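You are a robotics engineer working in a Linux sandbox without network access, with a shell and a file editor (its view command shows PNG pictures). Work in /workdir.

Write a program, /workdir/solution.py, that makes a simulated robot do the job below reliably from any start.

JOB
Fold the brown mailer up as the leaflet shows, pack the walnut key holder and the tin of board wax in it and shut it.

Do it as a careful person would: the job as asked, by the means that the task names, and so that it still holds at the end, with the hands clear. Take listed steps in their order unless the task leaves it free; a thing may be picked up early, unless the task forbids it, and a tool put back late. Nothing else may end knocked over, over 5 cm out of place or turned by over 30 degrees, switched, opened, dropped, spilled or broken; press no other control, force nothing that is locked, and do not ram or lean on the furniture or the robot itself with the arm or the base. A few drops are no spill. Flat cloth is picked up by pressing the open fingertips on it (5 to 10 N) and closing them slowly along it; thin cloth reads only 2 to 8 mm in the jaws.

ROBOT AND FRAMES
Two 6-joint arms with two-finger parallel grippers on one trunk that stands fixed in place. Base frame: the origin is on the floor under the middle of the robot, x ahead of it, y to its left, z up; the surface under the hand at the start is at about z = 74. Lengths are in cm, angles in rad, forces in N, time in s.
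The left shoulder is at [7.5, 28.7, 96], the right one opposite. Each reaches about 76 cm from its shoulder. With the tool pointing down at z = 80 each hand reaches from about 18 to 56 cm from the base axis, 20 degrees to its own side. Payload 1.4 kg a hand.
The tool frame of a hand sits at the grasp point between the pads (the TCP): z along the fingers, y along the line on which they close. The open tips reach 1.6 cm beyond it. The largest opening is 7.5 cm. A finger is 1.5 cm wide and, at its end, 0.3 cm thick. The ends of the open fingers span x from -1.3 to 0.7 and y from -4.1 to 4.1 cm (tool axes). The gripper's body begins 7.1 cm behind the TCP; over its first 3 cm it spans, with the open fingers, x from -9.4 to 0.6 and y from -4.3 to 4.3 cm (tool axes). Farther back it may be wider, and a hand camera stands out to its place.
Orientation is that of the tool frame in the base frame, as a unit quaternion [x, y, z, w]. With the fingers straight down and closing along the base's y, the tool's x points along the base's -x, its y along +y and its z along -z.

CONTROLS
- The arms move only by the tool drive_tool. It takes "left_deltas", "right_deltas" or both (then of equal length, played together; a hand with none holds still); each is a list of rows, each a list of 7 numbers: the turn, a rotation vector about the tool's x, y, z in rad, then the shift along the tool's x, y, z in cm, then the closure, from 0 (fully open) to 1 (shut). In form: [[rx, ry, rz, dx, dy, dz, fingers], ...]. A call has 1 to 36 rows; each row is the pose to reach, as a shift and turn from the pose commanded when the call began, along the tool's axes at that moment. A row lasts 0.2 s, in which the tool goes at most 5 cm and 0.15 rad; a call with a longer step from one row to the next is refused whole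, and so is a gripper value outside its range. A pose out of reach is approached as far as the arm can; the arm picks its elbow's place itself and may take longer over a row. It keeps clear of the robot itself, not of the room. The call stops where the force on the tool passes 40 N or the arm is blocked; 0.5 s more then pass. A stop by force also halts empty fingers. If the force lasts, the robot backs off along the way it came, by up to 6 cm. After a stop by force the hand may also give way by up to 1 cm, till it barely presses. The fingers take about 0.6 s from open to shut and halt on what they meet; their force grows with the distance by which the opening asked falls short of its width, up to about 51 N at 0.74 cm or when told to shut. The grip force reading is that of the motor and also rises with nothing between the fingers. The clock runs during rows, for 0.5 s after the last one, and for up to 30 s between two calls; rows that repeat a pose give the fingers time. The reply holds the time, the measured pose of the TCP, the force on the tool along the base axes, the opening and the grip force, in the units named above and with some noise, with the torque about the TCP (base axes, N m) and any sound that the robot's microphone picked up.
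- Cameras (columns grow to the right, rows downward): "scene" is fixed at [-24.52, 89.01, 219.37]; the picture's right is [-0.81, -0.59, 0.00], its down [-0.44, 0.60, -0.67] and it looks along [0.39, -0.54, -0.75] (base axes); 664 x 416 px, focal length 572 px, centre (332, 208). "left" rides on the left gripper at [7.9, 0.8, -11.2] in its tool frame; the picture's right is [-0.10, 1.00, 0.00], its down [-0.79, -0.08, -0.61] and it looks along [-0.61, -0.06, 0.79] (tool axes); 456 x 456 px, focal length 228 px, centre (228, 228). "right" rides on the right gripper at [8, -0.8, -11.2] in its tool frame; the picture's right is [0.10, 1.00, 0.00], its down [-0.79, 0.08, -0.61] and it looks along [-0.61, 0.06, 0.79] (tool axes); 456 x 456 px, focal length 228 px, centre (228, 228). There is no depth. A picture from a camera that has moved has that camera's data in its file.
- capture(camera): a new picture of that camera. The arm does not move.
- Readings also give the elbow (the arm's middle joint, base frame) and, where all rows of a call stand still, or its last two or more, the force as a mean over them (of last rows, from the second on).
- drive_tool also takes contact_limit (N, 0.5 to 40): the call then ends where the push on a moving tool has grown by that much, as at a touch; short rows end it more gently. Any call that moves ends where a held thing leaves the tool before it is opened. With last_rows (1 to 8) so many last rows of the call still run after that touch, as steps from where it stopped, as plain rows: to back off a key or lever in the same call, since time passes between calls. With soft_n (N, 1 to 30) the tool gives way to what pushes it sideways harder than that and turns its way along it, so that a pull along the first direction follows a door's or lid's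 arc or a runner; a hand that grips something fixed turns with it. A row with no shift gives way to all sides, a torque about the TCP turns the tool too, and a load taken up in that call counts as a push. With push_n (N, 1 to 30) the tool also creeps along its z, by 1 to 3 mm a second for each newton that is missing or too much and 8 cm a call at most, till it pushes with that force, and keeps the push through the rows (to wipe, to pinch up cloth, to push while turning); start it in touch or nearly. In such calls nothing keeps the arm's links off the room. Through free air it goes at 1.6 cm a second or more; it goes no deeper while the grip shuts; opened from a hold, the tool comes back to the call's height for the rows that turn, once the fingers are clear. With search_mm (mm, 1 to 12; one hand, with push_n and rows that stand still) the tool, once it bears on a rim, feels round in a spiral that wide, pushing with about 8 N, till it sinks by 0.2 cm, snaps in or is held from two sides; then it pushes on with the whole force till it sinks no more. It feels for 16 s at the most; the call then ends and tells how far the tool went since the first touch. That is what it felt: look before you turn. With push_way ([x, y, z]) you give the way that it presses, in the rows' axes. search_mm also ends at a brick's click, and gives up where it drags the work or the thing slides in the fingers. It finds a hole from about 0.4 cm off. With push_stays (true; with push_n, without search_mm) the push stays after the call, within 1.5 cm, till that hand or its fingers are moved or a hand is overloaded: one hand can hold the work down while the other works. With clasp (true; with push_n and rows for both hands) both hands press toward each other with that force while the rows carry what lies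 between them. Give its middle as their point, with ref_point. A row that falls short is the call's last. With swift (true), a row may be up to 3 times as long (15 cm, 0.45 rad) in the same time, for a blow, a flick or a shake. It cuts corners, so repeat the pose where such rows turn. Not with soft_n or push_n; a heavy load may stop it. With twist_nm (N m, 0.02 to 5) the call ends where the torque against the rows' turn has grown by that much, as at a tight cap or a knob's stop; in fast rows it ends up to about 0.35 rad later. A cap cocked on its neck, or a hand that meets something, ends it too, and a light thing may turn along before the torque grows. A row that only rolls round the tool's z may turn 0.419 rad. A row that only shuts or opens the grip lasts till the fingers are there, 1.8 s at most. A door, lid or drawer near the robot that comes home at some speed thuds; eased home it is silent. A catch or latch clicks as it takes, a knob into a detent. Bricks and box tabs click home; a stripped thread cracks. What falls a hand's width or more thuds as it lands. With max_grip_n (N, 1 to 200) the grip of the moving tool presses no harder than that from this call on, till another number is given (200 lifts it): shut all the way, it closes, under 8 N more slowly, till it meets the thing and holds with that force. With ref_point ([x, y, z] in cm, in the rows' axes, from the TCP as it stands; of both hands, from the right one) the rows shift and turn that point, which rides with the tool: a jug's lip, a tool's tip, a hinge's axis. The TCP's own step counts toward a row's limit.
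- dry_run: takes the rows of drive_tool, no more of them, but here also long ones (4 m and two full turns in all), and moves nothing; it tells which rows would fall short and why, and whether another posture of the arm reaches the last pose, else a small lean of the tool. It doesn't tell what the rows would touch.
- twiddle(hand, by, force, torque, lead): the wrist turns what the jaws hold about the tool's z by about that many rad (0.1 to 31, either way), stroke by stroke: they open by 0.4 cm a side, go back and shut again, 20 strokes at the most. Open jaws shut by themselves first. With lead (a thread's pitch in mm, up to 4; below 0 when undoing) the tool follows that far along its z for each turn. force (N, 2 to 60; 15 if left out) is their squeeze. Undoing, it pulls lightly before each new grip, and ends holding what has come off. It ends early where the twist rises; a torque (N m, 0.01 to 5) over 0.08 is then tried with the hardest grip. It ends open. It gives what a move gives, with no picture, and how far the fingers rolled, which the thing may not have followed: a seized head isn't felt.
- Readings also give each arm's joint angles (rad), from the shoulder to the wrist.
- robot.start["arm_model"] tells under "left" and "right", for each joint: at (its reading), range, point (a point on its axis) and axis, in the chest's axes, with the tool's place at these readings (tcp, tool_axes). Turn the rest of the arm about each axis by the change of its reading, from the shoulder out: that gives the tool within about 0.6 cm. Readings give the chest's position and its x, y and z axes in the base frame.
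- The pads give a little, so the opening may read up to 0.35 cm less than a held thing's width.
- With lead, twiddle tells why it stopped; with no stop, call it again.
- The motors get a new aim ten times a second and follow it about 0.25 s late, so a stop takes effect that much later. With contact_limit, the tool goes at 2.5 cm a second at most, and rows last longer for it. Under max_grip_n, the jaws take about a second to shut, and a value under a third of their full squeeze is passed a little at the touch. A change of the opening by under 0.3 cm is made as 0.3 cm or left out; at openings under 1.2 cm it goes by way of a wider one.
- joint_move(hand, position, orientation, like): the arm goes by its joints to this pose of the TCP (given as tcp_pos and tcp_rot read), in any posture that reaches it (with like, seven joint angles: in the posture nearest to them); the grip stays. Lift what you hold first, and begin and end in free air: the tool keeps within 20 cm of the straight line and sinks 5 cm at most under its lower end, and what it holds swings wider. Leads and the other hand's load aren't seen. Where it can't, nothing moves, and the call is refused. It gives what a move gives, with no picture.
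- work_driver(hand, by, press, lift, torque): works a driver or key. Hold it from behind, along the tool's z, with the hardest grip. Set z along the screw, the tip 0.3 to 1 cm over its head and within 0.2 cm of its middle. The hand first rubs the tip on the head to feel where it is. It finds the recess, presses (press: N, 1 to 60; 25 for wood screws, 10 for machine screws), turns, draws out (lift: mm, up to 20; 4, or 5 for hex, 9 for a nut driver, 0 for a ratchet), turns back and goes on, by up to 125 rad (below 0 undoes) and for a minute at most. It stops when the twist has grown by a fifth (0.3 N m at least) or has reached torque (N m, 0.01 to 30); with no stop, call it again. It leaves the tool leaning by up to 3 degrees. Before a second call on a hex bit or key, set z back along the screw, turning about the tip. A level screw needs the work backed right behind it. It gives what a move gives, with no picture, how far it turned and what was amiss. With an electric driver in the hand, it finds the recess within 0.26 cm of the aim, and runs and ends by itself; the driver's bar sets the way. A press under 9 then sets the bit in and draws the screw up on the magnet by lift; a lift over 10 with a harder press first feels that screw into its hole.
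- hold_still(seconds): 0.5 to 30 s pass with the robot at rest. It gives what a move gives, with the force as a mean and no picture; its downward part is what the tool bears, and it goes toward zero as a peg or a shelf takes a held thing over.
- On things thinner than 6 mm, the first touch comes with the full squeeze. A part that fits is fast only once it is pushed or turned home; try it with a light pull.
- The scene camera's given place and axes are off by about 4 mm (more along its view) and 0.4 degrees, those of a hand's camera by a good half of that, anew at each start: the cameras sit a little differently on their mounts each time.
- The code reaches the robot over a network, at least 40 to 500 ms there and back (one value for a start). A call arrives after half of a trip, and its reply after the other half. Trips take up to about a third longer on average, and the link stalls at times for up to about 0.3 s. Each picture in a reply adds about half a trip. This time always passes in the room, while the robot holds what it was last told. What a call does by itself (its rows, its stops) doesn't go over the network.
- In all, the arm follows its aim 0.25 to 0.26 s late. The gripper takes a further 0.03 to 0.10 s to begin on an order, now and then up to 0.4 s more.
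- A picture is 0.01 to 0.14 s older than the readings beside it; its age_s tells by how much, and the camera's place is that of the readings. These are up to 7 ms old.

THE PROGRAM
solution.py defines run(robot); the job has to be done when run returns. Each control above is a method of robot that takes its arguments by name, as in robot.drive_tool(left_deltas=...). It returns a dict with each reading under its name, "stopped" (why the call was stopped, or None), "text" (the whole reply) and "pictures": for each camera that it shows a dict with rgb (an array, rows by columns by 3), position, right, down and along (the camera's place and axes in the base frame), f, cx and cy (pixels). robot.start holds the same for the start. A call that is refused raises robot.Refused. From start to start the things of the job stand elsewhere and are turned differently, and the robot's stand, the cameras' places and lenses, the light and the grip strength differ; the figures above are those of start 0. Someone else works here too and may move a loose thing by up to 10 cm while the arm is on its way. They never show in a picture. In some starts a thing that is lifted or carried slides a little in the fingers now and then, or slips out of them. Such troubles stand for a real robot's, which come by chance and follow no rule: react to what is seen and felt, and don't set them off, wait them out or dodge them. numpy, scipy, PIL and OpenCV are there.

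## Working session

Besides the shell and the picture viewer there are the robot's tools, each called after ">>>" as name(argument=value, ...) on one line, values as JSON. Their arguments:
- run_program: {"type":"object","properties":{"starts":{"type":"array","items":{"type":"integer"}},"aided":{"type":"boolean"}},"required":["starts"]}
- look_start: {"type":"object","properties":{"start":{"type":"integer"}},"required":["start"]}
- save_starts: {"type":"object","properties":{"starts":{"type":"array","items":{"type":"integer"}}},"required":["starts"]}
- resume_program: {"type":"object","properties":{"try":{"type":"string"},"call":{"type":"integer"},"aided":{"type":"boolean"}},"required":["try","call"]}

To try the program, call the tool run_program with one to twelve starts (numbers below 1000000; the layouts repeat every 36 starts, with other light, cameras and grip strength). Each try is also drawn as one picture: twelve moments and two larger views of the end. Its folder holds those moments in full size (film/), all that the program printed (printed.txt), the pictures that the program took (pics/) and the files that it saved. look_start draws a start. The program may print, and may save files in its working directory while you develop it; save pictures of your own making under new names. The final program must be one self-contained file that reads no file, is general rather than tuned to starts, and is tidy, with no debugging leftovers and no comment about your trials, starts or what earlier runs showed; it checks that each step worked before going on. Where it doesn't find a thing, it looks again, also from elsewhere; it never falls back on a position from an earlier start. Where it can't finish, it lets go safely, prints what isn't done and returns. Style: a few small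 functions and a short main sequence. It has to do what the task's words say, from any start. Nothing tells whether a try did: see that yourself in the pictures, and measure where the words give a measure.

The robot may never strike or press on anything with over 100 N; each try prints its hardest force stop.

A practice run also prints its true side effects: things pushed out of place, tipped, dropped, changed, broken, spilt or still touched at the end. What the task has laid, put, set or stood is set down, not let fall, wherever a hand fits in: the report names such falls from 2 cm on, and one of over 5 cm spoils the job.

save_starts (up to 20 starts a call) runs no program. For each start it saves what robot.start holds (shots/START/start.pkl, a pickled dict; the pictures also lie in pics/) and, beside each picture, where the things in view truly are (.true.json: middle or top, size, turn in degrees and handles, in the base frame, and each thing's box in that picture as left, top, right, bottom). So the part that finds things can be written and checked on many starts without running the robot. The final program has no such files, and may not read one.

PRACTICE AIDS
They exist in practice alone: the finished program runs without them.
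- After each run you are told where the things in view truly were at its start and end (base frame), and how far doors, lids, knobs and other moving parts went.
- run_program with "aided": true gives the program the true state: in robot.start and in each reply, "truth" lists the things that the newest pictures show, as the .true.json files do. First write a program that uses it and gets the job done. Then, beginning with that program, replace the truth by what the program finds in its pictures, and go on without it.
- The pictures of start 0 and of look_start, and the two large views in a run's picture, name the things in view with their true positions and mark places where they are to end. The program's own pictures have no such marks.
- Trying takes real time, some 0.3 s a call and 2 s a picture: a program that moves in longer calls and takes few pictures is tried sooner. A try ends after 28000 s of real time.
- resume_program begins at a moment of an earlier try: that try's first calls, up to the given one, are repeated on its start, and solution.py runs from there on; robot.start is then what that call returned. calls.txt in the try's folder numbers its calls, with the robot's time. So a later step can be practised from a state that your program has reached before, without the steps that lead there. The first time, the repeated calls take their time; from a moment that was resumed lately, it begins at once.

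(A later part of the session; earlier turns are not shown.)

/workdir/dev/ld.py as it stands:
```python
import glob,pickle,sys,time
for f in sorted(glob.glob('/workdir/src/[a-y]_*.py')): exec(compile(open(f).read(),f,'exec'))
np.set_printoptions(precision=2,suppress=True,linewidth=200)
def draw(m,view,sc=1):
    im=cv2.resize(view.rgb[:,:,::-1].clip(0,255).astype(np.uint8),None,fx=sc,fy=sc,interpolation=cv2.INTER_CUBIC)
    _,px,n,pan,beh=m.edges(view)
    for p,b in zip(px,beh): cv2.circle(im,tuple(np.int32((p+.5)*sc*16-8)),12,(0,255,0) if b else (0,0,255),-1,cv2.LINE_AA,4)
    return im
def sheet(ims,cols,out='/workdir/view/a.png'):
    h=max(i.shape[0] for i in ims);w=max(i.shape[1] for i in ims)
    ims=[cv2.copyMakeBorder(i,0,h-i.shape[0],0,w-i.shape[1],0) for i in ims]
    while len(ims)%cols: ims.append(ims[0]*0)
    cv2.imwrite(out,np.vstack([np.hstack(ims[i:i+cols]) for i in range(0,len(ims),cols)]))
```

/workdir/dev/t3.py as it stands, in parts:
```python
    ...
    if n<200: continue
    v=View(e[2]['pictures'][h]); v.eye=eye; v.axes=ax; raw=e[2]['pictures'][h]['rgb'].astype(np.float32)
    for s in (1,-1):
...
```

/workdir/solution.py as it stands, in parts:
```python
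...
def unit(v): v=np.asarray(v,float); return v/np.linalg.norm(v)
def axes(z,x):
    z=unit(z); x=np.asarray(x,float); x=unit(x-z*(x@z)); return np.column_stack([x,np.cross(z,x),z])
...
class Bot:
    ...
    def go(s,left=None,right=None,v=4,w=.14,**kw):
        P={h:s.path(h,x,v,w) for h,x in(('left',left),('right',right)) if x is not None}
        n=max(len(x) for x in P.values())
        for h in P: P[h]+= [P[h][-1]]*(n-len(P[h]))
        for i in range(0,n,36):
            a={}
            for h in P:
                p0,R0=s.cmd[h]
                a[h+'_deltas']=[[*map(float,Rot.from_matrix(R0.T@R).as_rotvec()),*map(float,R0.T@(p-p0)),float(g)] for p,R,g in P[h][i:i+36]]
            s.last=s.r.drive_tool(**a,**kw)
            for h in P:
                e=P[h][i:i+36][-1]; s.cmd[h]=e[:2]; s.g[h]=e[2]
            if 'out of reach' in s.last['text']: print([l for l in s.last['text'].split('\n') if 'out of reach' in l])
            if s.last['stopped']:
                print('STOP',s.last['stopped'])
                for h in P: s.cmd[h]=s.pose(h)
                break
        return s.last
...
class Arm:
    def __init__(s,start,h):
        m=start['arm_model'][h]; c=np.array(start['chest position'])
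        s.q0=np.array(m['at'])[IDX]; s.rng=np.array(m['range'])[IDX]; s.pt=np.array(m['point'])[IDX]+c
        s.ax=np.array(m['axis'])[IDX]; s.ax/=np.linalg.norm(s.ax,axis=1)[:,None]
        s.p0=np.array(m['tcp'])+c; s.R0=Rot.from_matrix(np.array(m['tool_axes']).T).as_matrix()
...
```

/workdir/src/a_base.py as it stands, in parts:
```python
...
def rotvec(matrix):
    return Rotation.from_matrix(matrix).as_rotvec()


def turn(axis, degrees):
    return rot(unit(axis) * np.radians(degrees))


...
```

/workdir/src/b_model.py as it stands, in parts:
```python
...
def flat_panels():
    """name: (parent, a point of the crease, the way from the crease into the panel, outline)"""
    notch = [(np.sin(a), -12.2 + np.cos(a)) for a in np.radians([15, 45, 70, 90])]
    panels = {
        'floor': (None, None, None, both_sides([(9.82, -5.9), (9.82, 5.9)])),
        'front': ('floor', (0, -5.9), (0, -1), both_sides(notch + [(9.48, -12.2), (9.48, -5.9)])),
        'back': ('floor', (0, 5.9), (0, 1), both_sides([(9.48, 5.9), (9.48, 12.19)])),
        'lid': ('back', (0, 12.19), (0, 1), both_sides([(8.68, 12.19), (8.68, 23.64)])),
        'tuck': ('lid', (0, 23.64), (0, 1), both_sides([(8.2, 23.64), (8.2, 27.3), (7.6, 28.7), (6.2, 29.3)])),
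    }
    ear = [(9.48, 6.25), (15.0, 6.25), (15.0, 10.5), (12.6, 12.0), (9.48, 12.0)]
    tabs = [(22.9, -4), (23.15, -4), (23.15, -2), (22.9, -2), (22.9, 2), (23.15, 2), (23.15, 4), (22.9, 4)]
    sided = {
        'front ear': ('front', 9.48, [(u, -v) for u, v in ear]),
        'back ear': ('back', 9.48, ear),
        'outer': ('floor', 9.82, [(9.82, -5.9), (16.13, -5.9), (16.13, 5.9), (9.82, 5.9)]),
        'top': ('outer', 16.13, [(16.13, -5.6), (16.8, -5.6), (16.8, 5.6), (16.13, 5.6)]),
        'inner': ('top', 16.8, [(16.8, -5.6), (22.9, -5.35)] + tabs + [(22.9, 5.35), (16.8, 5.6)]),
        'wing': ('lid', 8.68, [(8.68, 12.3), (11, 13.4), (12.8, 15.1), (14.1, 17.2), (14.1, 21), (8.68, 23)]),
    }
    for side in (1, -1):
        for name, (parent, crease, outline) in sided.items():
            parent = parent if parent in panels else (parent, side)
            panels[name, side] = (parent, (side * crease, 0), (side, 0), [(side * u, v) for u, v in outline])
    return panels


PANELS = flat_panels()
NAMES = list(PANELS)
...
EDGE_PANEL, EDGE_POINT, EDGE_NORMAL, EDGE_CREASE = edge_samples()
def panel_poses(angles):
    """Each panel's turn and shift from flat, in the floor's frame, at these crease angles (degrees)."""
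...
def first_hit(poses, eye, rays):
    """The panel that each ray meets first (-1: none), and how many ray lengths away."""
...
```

View /workdir/view/a.png

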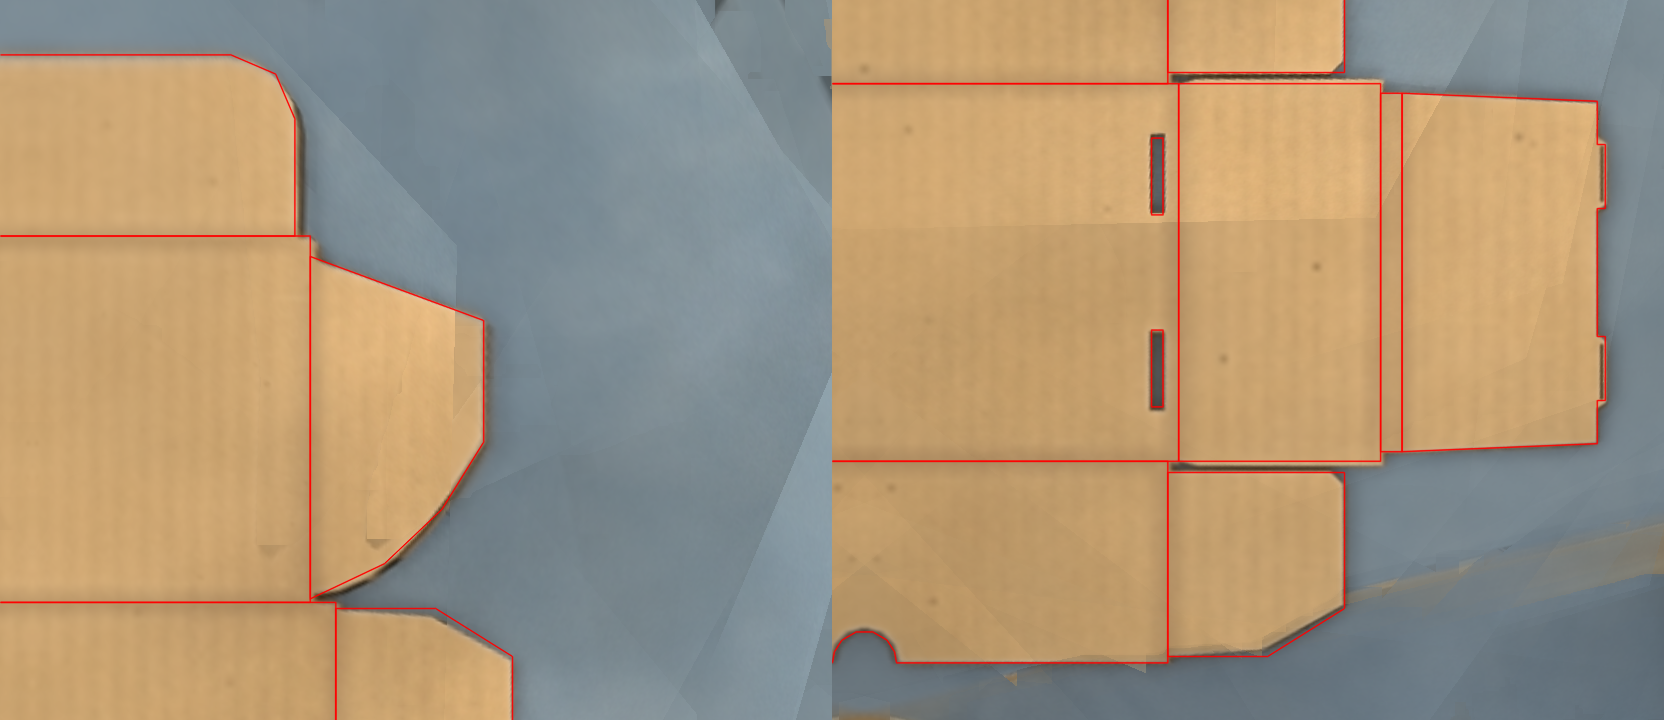

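```bash
cd /workdir; python3 - <<'EOF'
s=open('src/b_model.py').read()
s=s.replace("[(8.2, 23.64), (8.2, 27.3), (7.6, 28.7), (6.2, 29.3)]","[(8.33, 23.64), (8.33, 27.4), (7.65, 28.7), (6.3, 29.25)]")
s=s.replace("[(9.48, 6.25), (15.0, 6.25), (15.0, 10.5), (12.6, 12.0), (9.48, 12.0)]","[(9.48, 6.25), (14.6, 6.25), (15.0, 6.65), (15.0, 10.45), (12.5, 11.77), (9.48, 12.0)]")
s=s.replace("[(9.82, -5.9), (16.13, -5.9), (16.13, 5.9), (9.82, 5.9)]","[(9.82, -6.03), (16.13, -6.03), (16.13, 6.03), (9.82, 6.03)]")
s=s.replace("[(8.68, 12.3), (11, 13.4), (12.8, 15.1), (14.1, 17.2), (14.1, 21), (8.68, 23)]","[(8.68, 12.35), (10.6, 13.1), (12.6, 14.85), (14.15, 17.2), (14.15, 20.95), (8.68, 22.95)]")
open('src/b_model.py','w').write(s)
EOF
cat > src/c_vision.py <<'EOF'
class View:
    """A picture and the pose of the camera that took it."""

    def __init__(self, picture):
        self.rgb = cv2.GaussianBlur(picture['rgb'].astype(np.float32), (0, 0), 0.7)
        self.eye, self.axes = camera_pose(picture)
        self.focal, self.centre = picture['f'], vec(picture['cx'], picture['cy']) - 0.5
        red, green, blue = np.moveaxis(self.rgb, 2, 0)
        chroma = (red - blue) / (red + blue + 8)
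        tan = (chroma > 0.16) & (green > 0.7 * red)
        card = np.median(chroma[tan]) if tan.sum() > 500 else 0.28
        table = np.median(chroma[chroma < -0.06]) if (chroma < -0.06).sum() > 500 else card - 0.5
        self.tan = (chroma - table) / (card - table)
        self.light = np.log(red + green + blue + 12)

    def project(self, points):
        local = (points - self.eye) @ self.axes
        return self.centre + self.focal * local[..., :2] / np.maximum(local[..., 2:], 0.5), local[..., 2]

    def rays(self, pixels):
        return np.concatenate([(pixels - self.centre) / self.focal, np.ones_like(pixels[..., :1])], -1) @ self.axes.T

    @staticmethod
    def sample(image, pixels):
        return cv2.remap(image, pixels.astype(np.float32), None, cv2.INTER_LINEAR, borderValue=(np.nan,) * 3)


def camera_pose(picture):
    return vec(*picture['position']), Rotation.from_matrix(np.column_stack([picture[k] for k in ('right', 'down', 'along')])).as_matrix()


def carriers():
    """For each panel, which creases carry it."""
    table = np.eye(len(NAMES), dtype=bool)
    for i, name in enumerate(NAMES[1:], 1):
        table[i] |= table[NAMES.index(PANELS[name][0])]
    return table[:, 1:]


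CARRIERS = carriers()


class Mailer:
    """Where the mailer's floor is and how far each crease is bent."""

    def __init__(self, x, y, yaw):
        self.place, self.axes, self.angles = vec(x, y, TABLE + CARD / 2), turn(UP, yaw), np.zeros(len(NAMES))

    def at(self, *point):
        return self.place + self.axes @ vec(*point)

    def way(self, *direction):
        return self.axes @ vec(*direction)

    def poses(self):
        turns, shifts = panel_poses(self.angles)
        return self.axes @ turns, self.place + shifts @ self.axes.T

    def shift(self, step):
        self.place, self.axes = self.place + step[:3], rot(step[3:6]) @ self.axes
        self.angles = self.angles + np.degrees(np.r_[0, step[6:]])

    def edges(self, view):
        """The outline points that the view should show: place, pixel, outward pixel normal, panel, card behind."""
        turns, shifts = poses = self.poses()
        frames = turns[EDGE_PANEL]
        points = np.einsum('nij,nj->ni', frames, EDGE_POINT) + shifts[EDGE_PANEL]
        outward, face = np.einsum('nij,nj->ni', frames, EDGE_NORMAL), frames[:, :, 2]
        sight = points - view.eye
        across = np.cross(sight, np.cross(face, outward))
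        across *= np.sign(np.sum(across * outward, 1))[:, None] / np.linalg.norm(across, axis=1)[:, None]
        rim = points + CARD / 2 * face * np.sign(np.sum(across * face, 1))[:, None]
        pixels, depth = view.project(rim)
        along = view.project(rim + 0.01 * np.cross(face, outward))[0] - pixels
        normals = along[:, ::-1] * (1, -1) / (np.linalg.norm(along, axis=1)[:, None] + 1e-12)
        normals *= np.sign(np.sum(normals * (view.project(rim + 0.01 * across)[0] - pixels), 1))[:, None]
        seen = ~EDGE_CREASE & (depth > 3) & (pixels > 4).all(1) & (pixels < vec(*view.tan.shape[::-1]) - 5).all(1)
        keep = np.flatnonzero(seen)
        reach = first_hit(poses, view.eye, sight[keep] - 0.1 * outward[keep])[1]
        keep = keep[reach > 1 - 0.4 / depth[keep]]
        behind = first_hit(poses, view.eye, view.rays(pixels[keep] + 2 * normals[keep]))[0] >= 0
        return rim[keep], pixels[keep], normals[keep], EDGE_PANEL[keep], behind

    def slopes(self, view, points, normals, panels):
        """How fast the points' pixels move along their normals with the mailer's state, and with the camera's pose."""
        turns, shifts = self.poses()
        local = (points - view.eye) @ view.axes
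        grad = np.column_stack([normals, -np.sum(normals * local[:, :2], 1) / local[:, 2]]) * view.focal / local[:, 2:] @ view.axes.T
        creases = list(PANELS.values())[1:]
        hinge = np.einsum('pij,pj->pi', turns[1:], [vec(*c[1], 0) for c in creases]) + shifts[1:]
        axis = np.einsum('pij,pj->pi', turns[1:], [np.cross(vec(*c[2], 0), UP) for c in creases])
        bend = np.einsum('npi,ni->np', np.cross(axis, points[:, None] - hinge), grad) * CARRIERS[panels]
        return np.hstack([grad, np.cross(points - self.place, grad), bend]), -np.hstack([grad, np.cross(points - view.eye, grad)])


def edge_scores(view, pixels, normals, behind, span):
    """How much each offset along the normals looks like the edge of a panel."""
    spots = pixels[:, None] + np.arange(-span - 3, span + 4)[:, None] * normals[:, None]
    tan, light = view.sample(view.tan, spots), view.sample(view.light, spots)
    inside, outside = tan[:, :-6], np.minimum(tan[:, 6:], tan[:, 5:-1])
    on_table = (tan[:, 2:-4] - tan[:, 4:-2]) * 2.5 * (inside > 0.7) * (outside < 0.33)
    on_card = np.abs(light[:, 2:-4] - light[:, 4:-2]) * 8 * (inside > 0.75) * (tan[:, 6:] > 0.75)
    return np.nan_to_num(np.where(behind[:, None], on_card, on_table)).clip(0)


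def best_offsets(scores, spread):
    span = scores.shape[1] // 2
    peak = np.zeros_like(scores)
    peak[:, 1:-1] = np.minimum(scores, 1)[:, 1:-1] * (scores[:, 1:-1] >= np.maximum(scores[:, :-2], scores[:, 2:]))
    best = (peak * np.exp(-0.5 * (np.arange(-span, span + 1) / spread[:, None]) ** 2)).argmax(1).clip(1, 2 * span - 1)
    rows = np.arange(len(best))
    low, mid, high = (scores[rows, best + k] for k in (-1, 0, 1))
    offset = best - span + 0.5 * (low - high) / np.minimum(low - 2 * mid + high, -1e-6)
    return offset, (peak[rows, best] > 0.3) & (np.abs(offset) < 2.5 * spread)


EOF
cat > src/d_arm.py <<'EOF'
JOINTS = [0, 1, 3, 4, 5, 6]
STIFFNESS = vec(8000, 8000, 8000, 1000, 1000, 1000)  # N cm per rad, of the motors
FLEX = vec(0, 0, 0, 1.3e-4, 1.3e-4, 1.3e-4)  # rad per N cm, beyond the motors' readings
LAG = vec(0.004, 0.014, 0.008, 0.01, 0.009, 0.008)  # rad by which friction holds each joint back
TIP = vec(0, 0, 1.6)


class Stuck(Exception):
    """A step can't be done."""


class Hand:
    """One arm: its kinematics, what is known of their errors, and the pose it is aimed at."""

    def __init__(self, start, name):
        model, chest = start['arm_model'][name], vec(*start['chest position'])
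        self.name, self.side = name, 1 if name == 'right' else -1
        self.zero, self.limits = np.array(model['at'])[JOINTS], np.array(model['range'])[JOINTS]
        self.pivots, self.hinges = np.array(model['point'])[JOINTS] + chest, np.array([unit(model['axis'][j]) for j in JOINTS])
        self.home = model['tcp'] + chest, Rotation.from_matrix(np.array(model['tool_axes']).T).as_matrix()
        self.errors = np.zeros(12)  # joint offsets, then the camera's shift and turn on its mount
        self.read(start)
        eye, camera = camera_pose(start['pictures'][name])
        self.mount = self.read_pose[1].T @ (eye - self.read_pose[0]), self.read_pose[1].T @ camera
        self.sent, self.sent_joints, self.play, self.trim = self.read_pose, self.joints, np.zeros(6), np.zeros(6)
        self.aim, self.point, self.push, self.gap = self.true_joints(self.joints), TIP, np.zeros(3), 7.5

    def read(self, reply):
        self.read_pose = vec(*reply[self.name + '_tcp_pos']), Rotation.from_quat(reply[self.name + '_tcp_rot']).as_matrix()
        self.joints = self.solve(*self.read_pose, np.array(reply[self.name + '_joint angles'])[JOINTS])[0]
        self.width = reply[self.name + '_grip_width']

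    def chain(self, joints):
        """The tool's place and axes, and each joint's place and axis."""
        spin, shift, pivots, hinges = np.eye(3), np.zeros(3), [], []
        for hinge, pivot, angle in zip(self.hinges, self.pivots, joints - self.zero):
            pivots.append(spin @ pivot + shift)
            hinges.append(spin @ hinge)
            bend = rot(hinge * angle)
            spin, shift = spin @ bend, shift + spin @ (pivot - bend @ pivot)
        return spin @ self.home[0] + shift, spin @ self.home[1], np.array(pivots), np.array(hinges)

    def jacobian(self, joints, point=np.zeros(3)):
        place, tool, pivots, hinges = self.chain(joints)
        return np.vstack([np.cross(hinges, place + tool @ point - pivots).T, hinges.T])

    def solve(self, place, tool, joints):
        """Joint angles for a tool pose, near the given ones, and whether the arm reaches it."""
        for _ in range(30):
            at, facing, pivots, hinges = self.chain(joints)
            error = np.r_[place - at, 20 * cv2.Rodrigues(tool @ facing.T)[0].ravel()]
            if np.abs(error).max() < 0.002:
                return joints, bool(np.all((joints > self.limits[:, 0]) & (joints < self.limits[:, 1])))
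            slope = np.vstack([np.cross(hinges, at - pivots).T, 20 * hinges.T])
            step = np.linalg.solve(slope.T @ slope + 0.1 * np.eye(6), slope.T @ error)
            joints = joints + step * min(1, 0.4 / np.abs(step).max())
        return joints, False

    def droop(self, joints):
        return FLEX * (self.jacobian(joints, vec(-4, 0, -10))[:3].T @ vec(0, 0, -11))

    def true_joints(self, joints):
        return joints + self.errors[:6] + self.droop(joints)

    def load(self):
        """The motors' torques beyond their friction."""
        behind = self.sent_joints - self.trim - self.joints
        return STIFFNESS * (behind - np.clip(behind, -LAG, LAG))

    def pose(self, point=None):
        """Where a point of the tool truly is, and the tool's axes."""
        place, tool = self.chain(self.true_joints(self.joints) - FLEX * self.load())[:2]
        return place + tool @ (self.point if point is None else point), tool

    def aimed(self, point=None):
        place, tool = self.chain(self.aim)[:2]
        return place + tool @ (self.point if point is None else point), tool

    def force(self):
        """The force with which the tool's point presses, judged by how far the joints lag."""
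        slope = self.jacobian(self.joints, self.point)[:3].T / (LAG * STIFFNESS)[:, None]
        return np.linalg.lstsq(slope, (self.sent_joints - self.trim - self.joints) / LAG, rcond=None)[0]

    def camera(self, joints):
        """The camera's true pose at these readings, and how it changes with the errors."""
        joints = self.true_joints(joints) - FLEX * self.load()
        place, tool = self.chain(joints)[:2]
        offset = self.mount[0] + self.errors[6:9]
        slope = np.hstack([self.jacobian(joints, offset), np.kron(np.eye(2), tool)])
        return place + tool @ offset, tool @ rot(self.errors[9:]) @ self.mount[1], slope

    def command(self, joints, push):
        """The joint angles to ask for, so that the arm truly gets to these and presses with this force."""
        self.play = np.clip(self.play + (joints - self.aim) / 0.002, -1, 1)
        self.aim, self.push = joints, push
        torque = self.jacobian(joints, self.point)[:3].T @ push
        return 2 * joints - self.true_joints(joints) + torque * (1 / STIFFNESS + FLEX) + 0.8 * LAG * self.play + self.trim

    def plan(self, steps, speed):
        """Rows of (joint angles, gap) through the steps: dicts with any of at, tool, point, gap, push, rows, joints."""
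        rows = []
        for step in steps:
            self.point, self.gap = vec(*step.get('point', self.point)), step.get('gap', self.gap)
            (place, tool), joints, push = self.aimed(), self.aim, self.push
            if 'joints' in step:
                way = [joints + (step['joints'] - joints) * k for k in shares(np.abs(step['joints'] - joints).max() / 0.04 / speed)]
            else:
                shift, spin = step.get('at', place) - place, rotvec(step.get('tool', tool) @ tool.T)
                way = []
                for k in shares(max(np.linalg.norm(shift) / speed, np.linalg.norm(spin) * 25 / speed, step.get('rows', 1))):
                    facing = rot(spin * k) @ tool
                    joints, reached = self.solve(place + shift * k - facing @ self.point, facing, joints)
                    if not reached:
                        raise Stuck(f'the {self.name} hand does not reach {np.round(place + shift * k, 1)} {joints}')
                    way.append(joints)
            more = vec(*step.get('push', (0, 0, 0))) - push
            rows += [(self.command(q, push + more * k), self.gap) for q, k in zip(way, shares(len(way)))]
        return self.spaced(rows)

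    def spaced(self, rows):
        """The rows, with more put between those that are too far apart."""
        spaced, last = [], self.sent_joints
        for joints, gap in rows:
            change = self.jacobian((joints + last) / 2) @ (joints - last)
            parts = shares(max(np.linalg.norm(change[:3]) / 4.4, np.linalg.norm(change[3:]) / 0.13))
            spaced += [(last + (joints - last) * k, gap) for k in parts]
            last = joints
        return spaced

    def deltas(self, rows):
        place, tool = self.sent
        poses = [self.chain(joints)[:2] for joints, _ in rows]
        self.sent, self.sent_joints = poses[-1], rows[-1][0]
        return [np.r_[rotvec(tool.T @ facing), tool.T @ (at - place), np.clip(1 - gap / 7.5, 0, 1)].tolist() for (at, facing), (_, gap) in zip(poses, rows)]

    def forget_aim(self):
        self.sent, self.sent_joints, self.aim, self.push = self.read_pose, self.joints, self.true_joints(self.joints), np.zeros(3)


def shares(count):
    count = max(1, int(np.ceil(count)))
    return np.arange(1, count + 1) / count


EOF
cat > src/e_cell.py <<'EOF'
STATE = {'mailer': slice(0, 22), 'left': slice(22, 34), 'right': slice(34, 46), 'scene': slice(46, 52)}
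ARM_DOUBT = [0.012, 0.012, 0.012, 0.025, 0.025, 0.06] + [0.25] * 3 + [0.004] * 3
PICTURE_DOUBT = vec(0.06, 0.06, 0.06, 0.003, 0.003, 0.003)


class Cell:
    """The robot, and what its pictures have told of the mailer and of its own errors."""

    def __init__(self, robot):
        self.robot = robot
        self.hands = {name: Hand(robot.start, name) for name in ('left', 'right')}
        self.left, self.right = self.hands.values()
        self.scene_errors, self.mailer = np.zeros(6), None
        self.doubt = np.diag(np.r_[np.full(22, 1e-4), ARM_DOUBT, ARM_DOUBT, [0.5] * 3, [0.007] * 3] ** 2)

    def move(self, steps, speed=3.0, **options):
        """Take each hand of the dict through its steps, all at the same time."""
        plans = {hand: hand.plan(way, speed) for hand, way in steps.items()}
        count = max(map(len, plans.values()))
        plans = {hand: rows + rows[-1:] * (count - len(rows)) for hand, rows in plans.items()}
        for first in range(0, count, 36):
            reply = self.robot.drive_tool(**{hand.name + '_deltas': hand.deltas(rows[first:first + 36]) for hand, rows in plans.items()}, **options)
            for hand in self.hands.values():
                hand.read(reply)
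            if reply['stopped'] or 'out of reach' in reply['text']:
                for hand in plans:
                    hand.forget_aim()
                raise Stuck(reply['stopped'] or [line for line in reply['text'].split('\n') if 'out of reach' in line][0])

    def settle(self, hand, rounds=2, near=0.08):
        """Make up for what friction and weight leave between a free hand and its aim."""
        for _ in range(rounds):
            miss = hand.aim - hand.true_joints(hand.joints)
            if np.linalg.norm(hand.jacobian(hand.aim, hand.point)[:3] @ miss) < near:
                break
            hand.trim = hand.trim + miss
            self.move({hand: [{}]})

    def unsure(self, place=0.0, yaw=0.0, lift=0.0, creases={}):
        """Admit that the mailer may have moved by about so much (cm, degrees)."""
        spread = np.zeros(len(self.doubt))
        spread[:6] = place, place, lift, lift / 8, lift / 8, np.radians(yaw)
        for name, degrees in creases.items():
            spread[5 + NAMES.index(name)] = np.radians(degrees)
        self.doubt += np.diag(spread ** 2)

    def picture(self, camera):
        """A new view, with a function that gives its camera's true pose by what is known of the errors."""
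        view = View(self.robot.capture(camera=camera)['pictures'][camera])
        eye, facing = view.eye, view.axes
        if camera == 'scene':
            view.locate = lambda: (eye + self.scene_errors[:3], rot(self.scene_errors[3:]) @ facing, np.eye(6))
        else:
            hand = self.hands[camera]
            tool = facing @ hand.mount[1].T
            joints = hand.solve(eye - tool @ hand.mount[0], tool, hand.joints)[0]
            view.locate = lambda: hand.camera(joints)
        view.camera, (view.eye, view.axes, _) = camera, view.locate()
        return view

    def correct(self, step):
        self.mailer.shift(step[STATE['mailer']])
        self.scene_errors += step[STATE['scene']]
        for name, hand in self.hands.items():
            hand.errors = hand.errors + step[STATE[name]]

    def fit(self, views, rounds=(30, 20, 12, 8, 5, 3, 2, 2)):
        """Correct the mailer and the cameras, within their doubts, till its outline lies on the views' edges."""
        size = len(self.doubt)
        doubt = np.diag(np.r_[np.zeros(size), np.tile(PICTURE_DOUBT ** 2, len(views))])
        doubt[:size, :size] = self.doubt
        prior, moved = np.linalg.inv(doubt), np.zeros(len(doubt))
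        for limit in rounds:
            slopes, offsets = [np.zeros((0, len(doubt)))], [[]]
            for view, own in zip(views, np.arange(size, len(doubt)).reshape(-1, 6)):
                eye, facing, by_errors = view.locate()
                view.eye, view.axes = eye + moved[own[:3]], rot(moved[own[3:]]) @ facing
                points, pixels, normals, panels, behind = self.mailer.edges(view)
                if len(points):
                    rows = np.zeros((len(points), len(doubt)))
                    rows[:, STATE['mailer']], rows[:, own] = self.mailer.slopes(view, points, normals, panels)
                    rows[:, STATE[view.camera]] = rows[:, own] @ by_errors
                    spread = np.clip(1.5 * np.sqrt(np.sum(rows @ doubt * rows, 1)), 2, limit)
                    offset, found = best_offsets(edge_scores(view, pixels, normals, behind, 2 * limit), spread)
                    slopes.append(rows[found])
                    offsets.append(offset[found])
            slopes, offsets, step = np.vstack(slopes), np.concatenate(offsets), np.zeros(len(doubt))
            for scale in np.geomspace(limit, max(limit / 6, 0.6), 6):
                weighted = slopes.T * (0.15 / scale ** 2 / (1 + ((offsets - slopes @ step) / scale) ** 2) ** 2)
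                step = np.linalg.solve(weighted @ slopes + prior, weighted @ offsets - prior @ moved)
            self.correct(step)
            moved += step
        self.doubt = np.linalg.inv(weighted @ slopes + prior)[:size, :size]
        return np.sum(np.abs(offsets - slopes @ step) < 1.2)

    def look(self, *cameras):
        return self.fit([self.picture(camera) for camera in cameras])


EOF
cat > dev/dbg.py <<'EOF'
import pickle
np.set_printoptions(precision=2, suppress=True, linewidth=200)
DOWN=axes([0,0,-1],[-1,0,0])
class Log:
    def __init__(s,robot): s.r=robot; s.start=robot.start; s.Refused=robot.Refused; s.L=[('start',{},robot.start)]; s.T={}; s.take(robot.start)
    def take(s,r):
        for t in r.get('truth',[]): s.T[t['name']]=t
    def __getattr__(s,n):
        def f(**k):
            r=getattr(s.r,n)(**k); s.L.append((n,k,r))
            if n=='capture': s.take(r)
            return r
        return f
    def note(s,*a): s.L.append(('note',a,None))
    def save(s): pickle.dump(s.L,open('log.pkl','wb'))
def tname(n):
    if n=='floor': return 'brown mailer'
    if isinstance(n,str): return 'brown mailer '+dict(front='front wall',back='back wall',lid='lid',tuck='tuck flap')[n]
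    return 'brown mailer '+('right ' if n[1]>0 else 'left ')+{'outer':'outer wall','top':'wall top','inner':'inner wall','wing':'lid wing'}.get(n[0],n[0])
def short(n): return n if isinstance(n,str) else ('R' if n[1]>0 else 'L')+''.join(w[0] for w in n[0].split())
def true_angles(T): return np.array([0]+[T.get(tname(n),{}).get('now',0) for n in NAMES[1:]])
def true_mailer(T):
    t=T['brown mailer']; m=Mailer(*t['centre'][:2],t['yaw']); m.angles=true_angles(T); return m
def angs(a): return ' '.join(f'{short(n)}={x:.0f}' for n,x in zip(NAMES,a) if abs(x)>1)
def yaw_of(m): return np.degrees(np.arctan2(m.axes[1,0],m.axes[0,0]))
def report(c,tag,h=None):
    m=c.mailer; T=c.robot.T; t=T['brown mailer']
    s=f"{tag}: est {m.place[:2]} {yaw_of(m):.1f} true {t['centre']} {t['yaw']} {angs(true_angles(T))}"
    if h: s+=f" | tip {m.axes.T@(h.pose()[0]-m.place)} F {(m.axes.T@h.force()).round(1)} w {h.width}"
    print(s)
def calibrate(c):
    m=c.mailer; c.unsure(1,2); x,y=m.at(0,3,0)[:2]
    for k,(dx,dy,z,yaw,lean) in enumerate([(0,20,94,0,20),(-3,14,86,50,25),(4,16,88,-45,30),(-8,18,84,0,10)]):
        c.move({h:[dict(at=vec(38+dx,np.clip(y,-6,6)-h.side*dy,z),tool=turn((0,1,0),-lean)@turn((h.side,0,0),lean*.6)@turn(UP,h.side*yaw)@DOWN)] for h in c.hands.values()})
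        c.look('left','right')
    print('cal',*[np.degrees(h.errors[:6]) for h in c.hands.values()],*[h.errors[6:9] for h in c.hands.values()])
EOF
cat > mk.sh <<'EOF'
#!/bin/bash
cd /workdir; cat src/[a-y]_*.py dev/dbg.py "$@" > solution.py; python3 -m py_compile solution.py
EOF
chmod +x mk.sh; mkdir -p exp; cat > exp/e1.py <<'EOF'
def run(robot):
    robot=Log(robot)
    try: go(robot)
    finally: robot.save()
def go(robot):
    c=Cell(robot); m=c.mailer=true_mailer(robot.T)
    calibrate(c); report(c,'cal')
    H=c.left
    def look(tag,h=H):
        v=c.picture(h.name); m.angles=true_angles(robot.T); c.unsure(.3,1); c.fit([v]); report(c,tag,h)
    c.move({c.right:[dict(at=vec(36,-30,90),tool=DOWN)]})
    R=axes(m.way(0,.03,-1),m.way(-1,0,0)); s=np.sign(R[:,1]@m.way(0,1,0)); u=4
    c.move({H:[dict(at=m.at(u,-5.3,6),tool=R,point=(0,s*3.75,1.6)),dict(at=m.at(u,-5.3,1))]}); look('above')
    c.move({H:[dict(at=m.at(u,-5.3,.6))]},.5); c.settle(H); look('settled')
    c.move({H:[dict(at=m.at(u,-5.3,.15)),dict(push=(0,0,-5),rows=3)]},.5); look('down')
    c.move({H:[dict(gap=0,push=(0,0,-5),rows=8)]},max_grip_n=8); look('pinch')
    if H.width<5: return
    c.move({H:[dict(point=(0,s*(H.width/2+.1),1.6),push=(0,0,-8))]})
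    for a in (10,20,30,40,50,60):
        c.move({H:[dict(tool=turn(m.way(-1,0,0),a)@R,push=(0,0,-8))]},1); look(f'up{a}')
        if H.width<5: return
    p=H.aimed()[0]
    c.move({H:[dict(gap=7.5,point=(0,s*3.75,1.6),at=p+[0,0,.5],rows=4)]}); look('open')
    c.move({H:[dict(at=p+m.way(0,6,4))]}); look('away')
    c.move({H:[dict(at=m.at(0,3,4),tool=axes(m.way(0,-.7,-1),m.way(-1,0,0)),point=TIP,gap=0)]}); look('away')
    c.move({H:[dict(at=m.at(0,3,.15)),dict(push=(0,0,-8),rows=3)]},1); look('hold')
    G=c.right; R=axes(m.way(0,1.2,-1),m.way(-1,0,0))
    c.move({G:[dict(at=m.at(u,-15,8),tool=R,gap=0),dict(at=m.at(u,-15,.5))]}); look('b',G)
    for v in (-9,-7,-6,-5,-4,-3,-2,-1):
        c.move({G:[dict(at=m.at(u,v,min(3,.5+(v+9)*.8)))]},.7); look(f'v{v}',G)
        c.move({G:[dict(at=m.at(u,v-5,1))]},1); look('  rel',G)
    robot.hold_still(seconds=30); look('30s',G)
EOF
./mk.sh exp/e1.py
```

```text
(no output)
```

>>> run_program(starts=[27], aided=true)

```text
start 27: the program ran to its end; ended at 37 s after 28 calls; force stops 0; side effects: order box front is still touched; picture: runs/024_start27/film.png
truly, at the start (base frame, cm): brown mailer middle [36.9, 6.8, 74.1], turned 0.0 degrees; walnut key holder middle [39.9, 43.6, 74.9], turned 96.0 degrees; brown mailer inside top [36.9, 7.2, 74.3], turned 0.0 degrees; tin of board wax middle [39.4, -25.7, 74.9], turned 128.0 degrees; brown mailer front wall middle [36.9, -2.3, 74.1], turned to 0.0 degrees (shut 90.0, open 0.0); brown mailer left front ear middle [24.8, -2.2, 74.1], turned to -0.0 degrees (shut 90.0, open 0.0); brown mailer lid middle [36.9, 24.7, 74.1], turned to -0.0 degrees (shut 90.0, open 0.0); brown mailer back wall middle [36.9, 15.8, 74.1], turned to -0.0 degrees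 (shut 90.0, open 0.0); brown mailer left lid wing middle [25.9, 24.8, 74.1], turned to 0.0 degrees (shut 90.0, open 0.0); brown mailer left back ear middle [24.8, 15.7, 74.1], turned to 0.0 degrees (shut 90.0, open 0.0); brown mailer left outer wall middle [23.9, 6.8, 74.1], turned to -0.0 degrees (shut 90.0, open 0.0); brown mailer right front ear middle [49.0, -2.2, 74.1], turned to -0.0 degrees (shut 90.0, open 0.0); brown mailer tuck flap middle [36.9, 33.2, 74.1], turned to -0.0 degrees (shut 90.0, open 0.0); brown mailer left wall top middle [20.4, 6.8, 74.1], turned to -0.0 degrees (shut 90.0, open 0.0); brown mailer right lid wing middle [48.0, 24.8, 74.1], turned to 0.0 degrees (shut 90.0, open 0.0); brown mailer right back ear middle [49.0, 15.7, 74.1], turned to 0.0 degrees (shut 90.0, open 0.0)
truly, at the end (base frame, cm): brown mailer middle [36.9, 6.6, 74.2], turned 0.0 degrees; walnut key holder middle [39.9, 43.6, 74.9], turned 96.0 degrees; brown mailer inside top [36.9, 7.0, 74.3], turned 0.0 degrees; tin of board wax middle [39.4, -25.7, 74.9], turned 128.0 degrees; brown mailer front wall middle [36.9, -2.5, 74.1], turned to 0.0 degrees (shut 90.0, open 0.0); brown mailer right front ear middle [49.0, -2.4, 74.2], turned to 0.0 degrees (shut 90.0, open 0.0); brown mailer right outer wall middle [49.9, 6.6, 74.2], turned to 0.0 degrees (shut 90.0, open 0.0); brown mailer right wall top middle [53.4, 6.5, 74.2], turned to 0.0 degrees (shut 90.0, open 0.0); brown mailer left front ear middle [24.8, -2.3, 74.2], turned to 0.0 degrees (shut 90.0, open 0.0); brown mailer back wall middle [36.9, 15.6, 74.2], turned to -0.0 degrees (shut 90.0, open 0.0); brown mailer right inner wall middle [56.8, 6.5, 74.2], turned to 0.0 degrees (shut 90.0, open 0.0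); brown mailer left outer wall middle [23.9, 6.6, 74.2], turned to 0.0 degrees (shut 90.0, open 0.0); brown mailer right back ear middle [49.0, 15.5, 74.2], turned to 0.0 degrees (shut 90.0, open 0.0); brown mailer left wall top middle [20.4, 6.6, 74.2], turned to 0.0 degrees (shut 90.0, open 0.0); brown mailer left back ear middle [24.8, 15.5, 74.2], turned to 0.0 degrees (shut 90.0, open 0.0); brown mailer left inner wall middle [17.0, 6.6, 74.2], turned to 0.0 degrees (shut 90.0, open 0.0)
truly, parts that move: brown mailer front wall turns from 90 (shut) to 0 (open) degrees: 0 at the start, 0 to 8.9 on the way, 0 at the end; brown mailer left front ear turns from 90 (shut) to 0 (open) degrees: -0 at the start, -0 to -0 on the way, 0 at the end; brown mailer lid turns from 90 (shut) to 0 (open) degrees: -0 at the start, -0 to -0 on the way, -0 at the end; brown mailer back wall turns from 90 (shut) to 0 (open) degrees: -0 at the start, -0 to -0 on the way, -0 at the end; brown mailer left lid wing turns from 90 (shut) to 0 (open) degrees: 0 at the start, 0 to 0 on the way, 0 at the end; brown mailer left back ear turns from 90 (shut) to 0 (open) degrees: 0 at the start, 0 to 0 on the way, 0 at the end; brown mailer left outer wall turns from 90 (shut) to 0 (open) degrees: -0 at the start, -0 to -0 on the way, 0 at the end; brown mailer right front ear turns from 90 (shut) to 0 (open) degrees: -0 at the start, -0 to -0 on the way, 0 at the end
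cal [ 0.28  0.4   0.25  2.06  2.34 -0.94] [ 1.24 -0.19  0.23 -0.4   0.6  -0.45] [ 0.26 -0.17  0.11] [-0.09  0.02  0.14]
cal: est [35.98  7.25] 1.1 true [36.9, 6.8, 74.1] 0.0 
above: est [35.75  6.79] 0.8 true [36.9, 6.8, 74.1] 0.0  | tip [ 4.67 -4.84  1.58] F [-0.6 -0.  -5.5] w 7.5
settled: est [35.72  6.75] 0.8 true [36.9, 6.8, 74.1] 0.0  | tip [ 4.05 -5.34  0.44] F [ 0.  -0.2 -0.4] w 7.5
down: est [35.57  6.78] 0.8 true [36.9, 6.8, 74.1] 0.0  | tip [ 4.06 -5.27  0.1 ] F [-0.  -0.4 -6.4] w 7.48
pinch: est [35.52  6.88] 0.9 true [36.9, 6.8, 74.2] 0.0  | tip [ 4.18 -5.72  0.1 ] F [-0.  -0.  -5.8] w 5.24
up10: est [35.58  7.08] 1.2 true [36.9, 6.8, 74.1] 0.0 front=9 | tip [ 4.18 -6.71  0.26] F [ 0.5 -0.5 -6.1] w 5.24
up20: est [35.58  6.75] 0.9 true [36.9, 6.6, 74.2] 0.0  | tip [ 4.18 -5.84 -0.11] F [ 0.3 -0.6 -5.7] w 3.5
```

```bash
cd /workdir; cat > dev/t4.py <<'EOF'
exec(open('/workdir/dev/ld.py').read())
L=pickle.load(open(glob.glob(f'/workdir/runs/{sys.argv[1]}*')[0]+'/log.pkl','rb')); st=L[0][2]
H={h:Hand(st,h) for h in('left','right')}
np.set_printoptions(precision=3)
for n,k,r in L[1:]:
    if n=='drive_tool':
        for h,hd in H.items():
            if h+'_deltas' in k:
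                d=np.array(k[h+'_deltas']); p,R=hd.sent; prev=hd.sent_joints
                q=prev
                for row in d: 
                    q0=q; P=(p+R@row[3:6],R@rot(row[:3])); q=hd.solve(*P,q)[0]
                hd.sent=P; hd.sent_joints=q; hd.read(r)
                print(h,len(d),'t',r['t'],'last step',q-q0,'behind',q-hd.joints)
    if n=='capture' and k['camera']!='scene':
        hd=H[k['camera']]; eye,fa=camera_pose(r['pictures'][k['camera']]); tool=fa@hd.mount[1].T
        q=hd.solve(eye-tool@hd.mount[0],tool,hd.joints)[0]
        print('    pic',k['camera'],q-hd.joints, r['pictures'][k['camera']]['age_s'])
EOF
python3 dev/t4.py 024
```

```text
left 4 t 1.5 last step [-0.072 -0.034  0.09  -0.13  -0.073 -0.063] behind [-0.002 -0.015  0.008 -0.008 -0.01  -0.004]
right 4 t 1.5 last step [-0.065 -0.065  0.091 -0.122 -0.039 -0.064] behind [-0.006 -0.01   0.003 -0.006 -0.009 -0.008]
    pic left [ 0.001 -0.001  0.001 -0.001  0.001  0.001] 0.036
    pic right [ 0.     0.002 -0.001 -0.001  0.     0.001] 0.033
left 8 t 4.6 last step [ 0.043 -0.002  0.054 -0.067  0.013 -0.072] behind [ 0.004 -0.008  0.002 -0.003  0.009 -0.014]
right 8 t 4.6 last step [ 0.039  0.014  0.035 -0.059  0.015 -0.078] behind [ 0.007  0.007  0.007 -0.011  0.014 -0.007]
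    pic left [ 0.008  0.002 -0.004  0.002  0.008  0.003] 0.025
    pic right [-0.001  0.002 -0.004  0.003  0.001  0.   ] 0.022
left 15 t 9.2 last step [-0.016  0.007 -0.    -0.011 -0.006  0.104] behind [-0.005  0.011 -0.011 -0.01  -0.009  0.007]
right 15 t 9.2 last step [-0.015  0.     0.008 -0.014 -0.005  0.105] behind [-0.003  0.01   0.003 -0.012 -0.006  0.009]
    pic left [-0.002 -0.     0.004 -0.004 -0.002 -0.002] 0.026
    pic right [ 0.002  0.003 -0.003 -0.001 -0.     0.002] 0.046
left 8 t 12.3 last step [ 0.043 -0.015  0.032  0.022  0.049 -0.062] behind [ 0.007 -0.003 -0.002  0.011  0.01  -0.007]
right 8 t 12.3 last step [0. 0. 0. 0. 0. 0.] behind [ 0.004  0.01   0.002  0.015  0.006 -0.009]
    pic left [-0.001  0.001 -0.002  0.004  0.    -0.003] 0.028
    pic right [ 0.     0.001 -0.002  0.001  0.     0.002] 0.026
right 7 t 15.5 last step [-0.07   0.045 -0.09   0.071  0.013 -0.068] behind [-0.003  0.007 -0.01   0.013  0.005 -0.005]
left 12 t 18.6 last step [ 0.     0.034  0.036 -0.069  0.    -0.   ] behind [ 0.007  0.013  0.025 -0.016  0.007  0.007]
    pic left [ 0.    -0.     0.002 -0.001  0.001 -0.001] 0.022
left 2 t 20.1 last step [ 0.005  0.006 -0.005 -0.002 -0.     0.005] behind [ 0.006  0.013 -0.    -0.013  0.006  0.009]
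left 1 t 21.1 last step [ 0.003  0.002  0.006 -0.005  0.002  0.003] behind [ 0.006  0.016  0.003 -0.005  0.008  0.009]
left 1 t 22.0 last step [-0.     0.003  0.003  0.007  0.003 -0.001] behind [ 0.004  0.011  0.006 -0.003  0.006  0.007]
    pic left [-0.001 -0.004  0.011 -0.009 -0.001 -0.002] 0.022
left 4 t 23.9 last step [-0.     0.009  0.004 -0.012 -0.001  0.   ] behind [ 0.006  0.043  0.021 -0.035  0.007  0.009]
    pic left [ 0.    -0.001  0.003 -0.003  0.    -0.001] 0.03
left 8 t 31.4 last step [0. 0. 0. 0. 0. 0.] behind [ 0.002  0.047  0.018 -0.025  0.008  0.005]
    pic left [-0.     0.     0.001 -0.001  0.    -0.001] 0.045
left 1 t 32.8 last step [-0.     0.017  0.007 -0.015  0.006  0.   ] behind [ 0.002  0.06   0.03  -0.042  0.012  0.003]
left 5 t 34.5 last step [-0.01  -0.024  0.048 -0.04  -0.024 -0.01 ] behind [-0.008  0.04   0.037 -0.029 -0.002 -0.021]
    pic left [-0.    -0.001  0.004 -0.004 -0.001 -0.001] 0.05
left 5 t 36.7 last step [-0.011 -0.016  0.038 -0.037 -0.026 -0.007] behind [ 0.001  0.037  0.031 -0.01   0.021 -0.015]
    pic left [ 0.004  0.001  0.002 -0.004  0.002 -0.001] 0.042
```

```bash
cd /workdir; cat >> dev/ld.py <<'EOF'
exec(open('/workdir/dev/dbg.py').read())
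def load(run): return pickle.load(open(sorted(glob.glob(f'/workdir/runs/{run}*'))[-1]+'/log.pkl','rb'))
class Replay:
    """feeds the logged readings and commands into a Cell; yields at captures"""
    def __init__(s,L): s.L=L; s.start=L[0][2]; s.Refused=Exception; s.cur=None; s.T={t['name']:t for t in s.start.get('truth',[])}
    def capture(s,camera): return s.cur
    def walk(s,c):
        for i,(n,k,r) in enumerate(s.L[1:],1):
            if n=='drive_tool':
                for h,hd in c.hands.items():
                    if h+'_deltas' in k:
                        p,R=hd.sent; q=hd.sent_joints
                        for row in np.array(k[h+'_deltas']): P=(p+R@row[3:6],R@rot(row[:3])); q=hd.solve(*P,q)[0]
                        hd.sent=P; hd.sent_joints=q
                    hd.read(r)
            if n=='capture':
                s.cur=r
                for t in r.get('truth',[]): s.T[t['name']]=t
                yield i,k['camera']
EOF
cat > dev/t5.py <<'EOF'
exec(open('/workdir/dev/ld.py').read())
R=Replay(load(sys.argv[1])); c=Cell(R); m=c.mailer=true_mailer(R.T); c.unsure(1,2); ims=[]
for i,cam in R.walk(c):
    v=c.picture(cam); n=c.fit([v]); h=c.hands[cam]
    print(i,cam,n,m.place,round(yaw_of(m),2),np.sqrt(np.diag(c.doubt))[:2],np.degrees(h.errors[:6]),h.errors[6:9],np.degrees(h.errors[9:]),'own',v.eye-v.locate()[0],np.degrees(rotvec(v.axes@v.locate()[1].T)))
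    ims.append(draw(m,v)[:330])
    if len(ims)==9: break
sheet(ims,3)
EOF
python3 dev/t5.py 024
```

```text
2 left 292 [36.22  7.44 74.15] 0.9 [0.62 0.46] [ 0.14  0.67  0.51  1.68  2.06 -1.46] [-0.03 -0.03  0.06] [-0.05  0.06  0.01] own [ 0. -0. -0.] [ 0.03  0.03 -0.  ]
3 right 246 [36.14  7.   74.15] 0.75 [0.32 0.33] [ 0.52  0.27  0.07 -0.43  0.18 -0.89] [0.02 0.12 0.08] [ 0.01  0.   -0.03] own [ 0.    0.01 -0.01] [-0.01 -0.    0.01]
5 left 352 [35.89  7.18 74.15] 0.88 [0.25 0.26] [ 0.49  0.47  0.45  1.79  2.26 -1.05] [ 0.2  -0.08  0.05] [-0.05  0.17  0.02] own [0.01 0.02 0.02] [ 0.04 -0.07  0.09]
6 right 406 [36.02  7.13 74.15] 1.18 [0.18 0.23] [ 0.94  0.11 -0.09 -0.29  0.41 -0.81] [0.01 0.09 0.08] [ 0.08  0.09 -0.02] own [0.01 0.01 0.01] [ 0.01 -0.07 -0.07]
8 left 203 [35.99  7.13 74.15] 1.2 [0.17 0.22] [ 0.43  0.4   0.31  1.97  2.35 -0.79] [ 0.18 -0.17  0.12] [-0.09  0.2   0.04] own [-0.    0.    0.02] [ 0.05 -0.03 -0.01]
9 right 151 [36.02  7.14 74.15] 1.28 [0.16 0.21] [ 0.9   0.1   0.01 -0.46  0.31 -0.95] [-0.02  0.09  0.06] [ 0.08  0.16 -0.02] own [-0.01 -0.01  0.01] [ 0.02 -0.03  0.03]
11 left 331 [36.01  7.2  74.15] 1.23 [0.15 0.19] [ 0.37  0.38  0.25  2.09  2.41 -0.75] [ 0.24 -0.18  0.11] [-0.12  0.14  0.04] own [-0.03 -0.    0.02] [0.04 0.05 0.11]
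12 right 233 [35.97  7.26 74.15] 1.13 [0.14 0.19] [ 1.25 -0.19  0.22 -0.38  0.58 -0.46] [-0.09  0.02  0.14] [ 0.05  0.16 -0.01] own [-0.   -0.05 -0.  ] [-0.1  -0.   -0.17]
15 left 11 [35.89  7.35 74.15] 1.23 [0.11 0.16] [ 0.18  0.02  0.57  2.15  2.4  -0.94] [ 0.22 -0.16  0.12] [-0.09  0.12  0.03] own [ 0.01 -0.    0.01] [-0.01 -0.05 -0.01]
```

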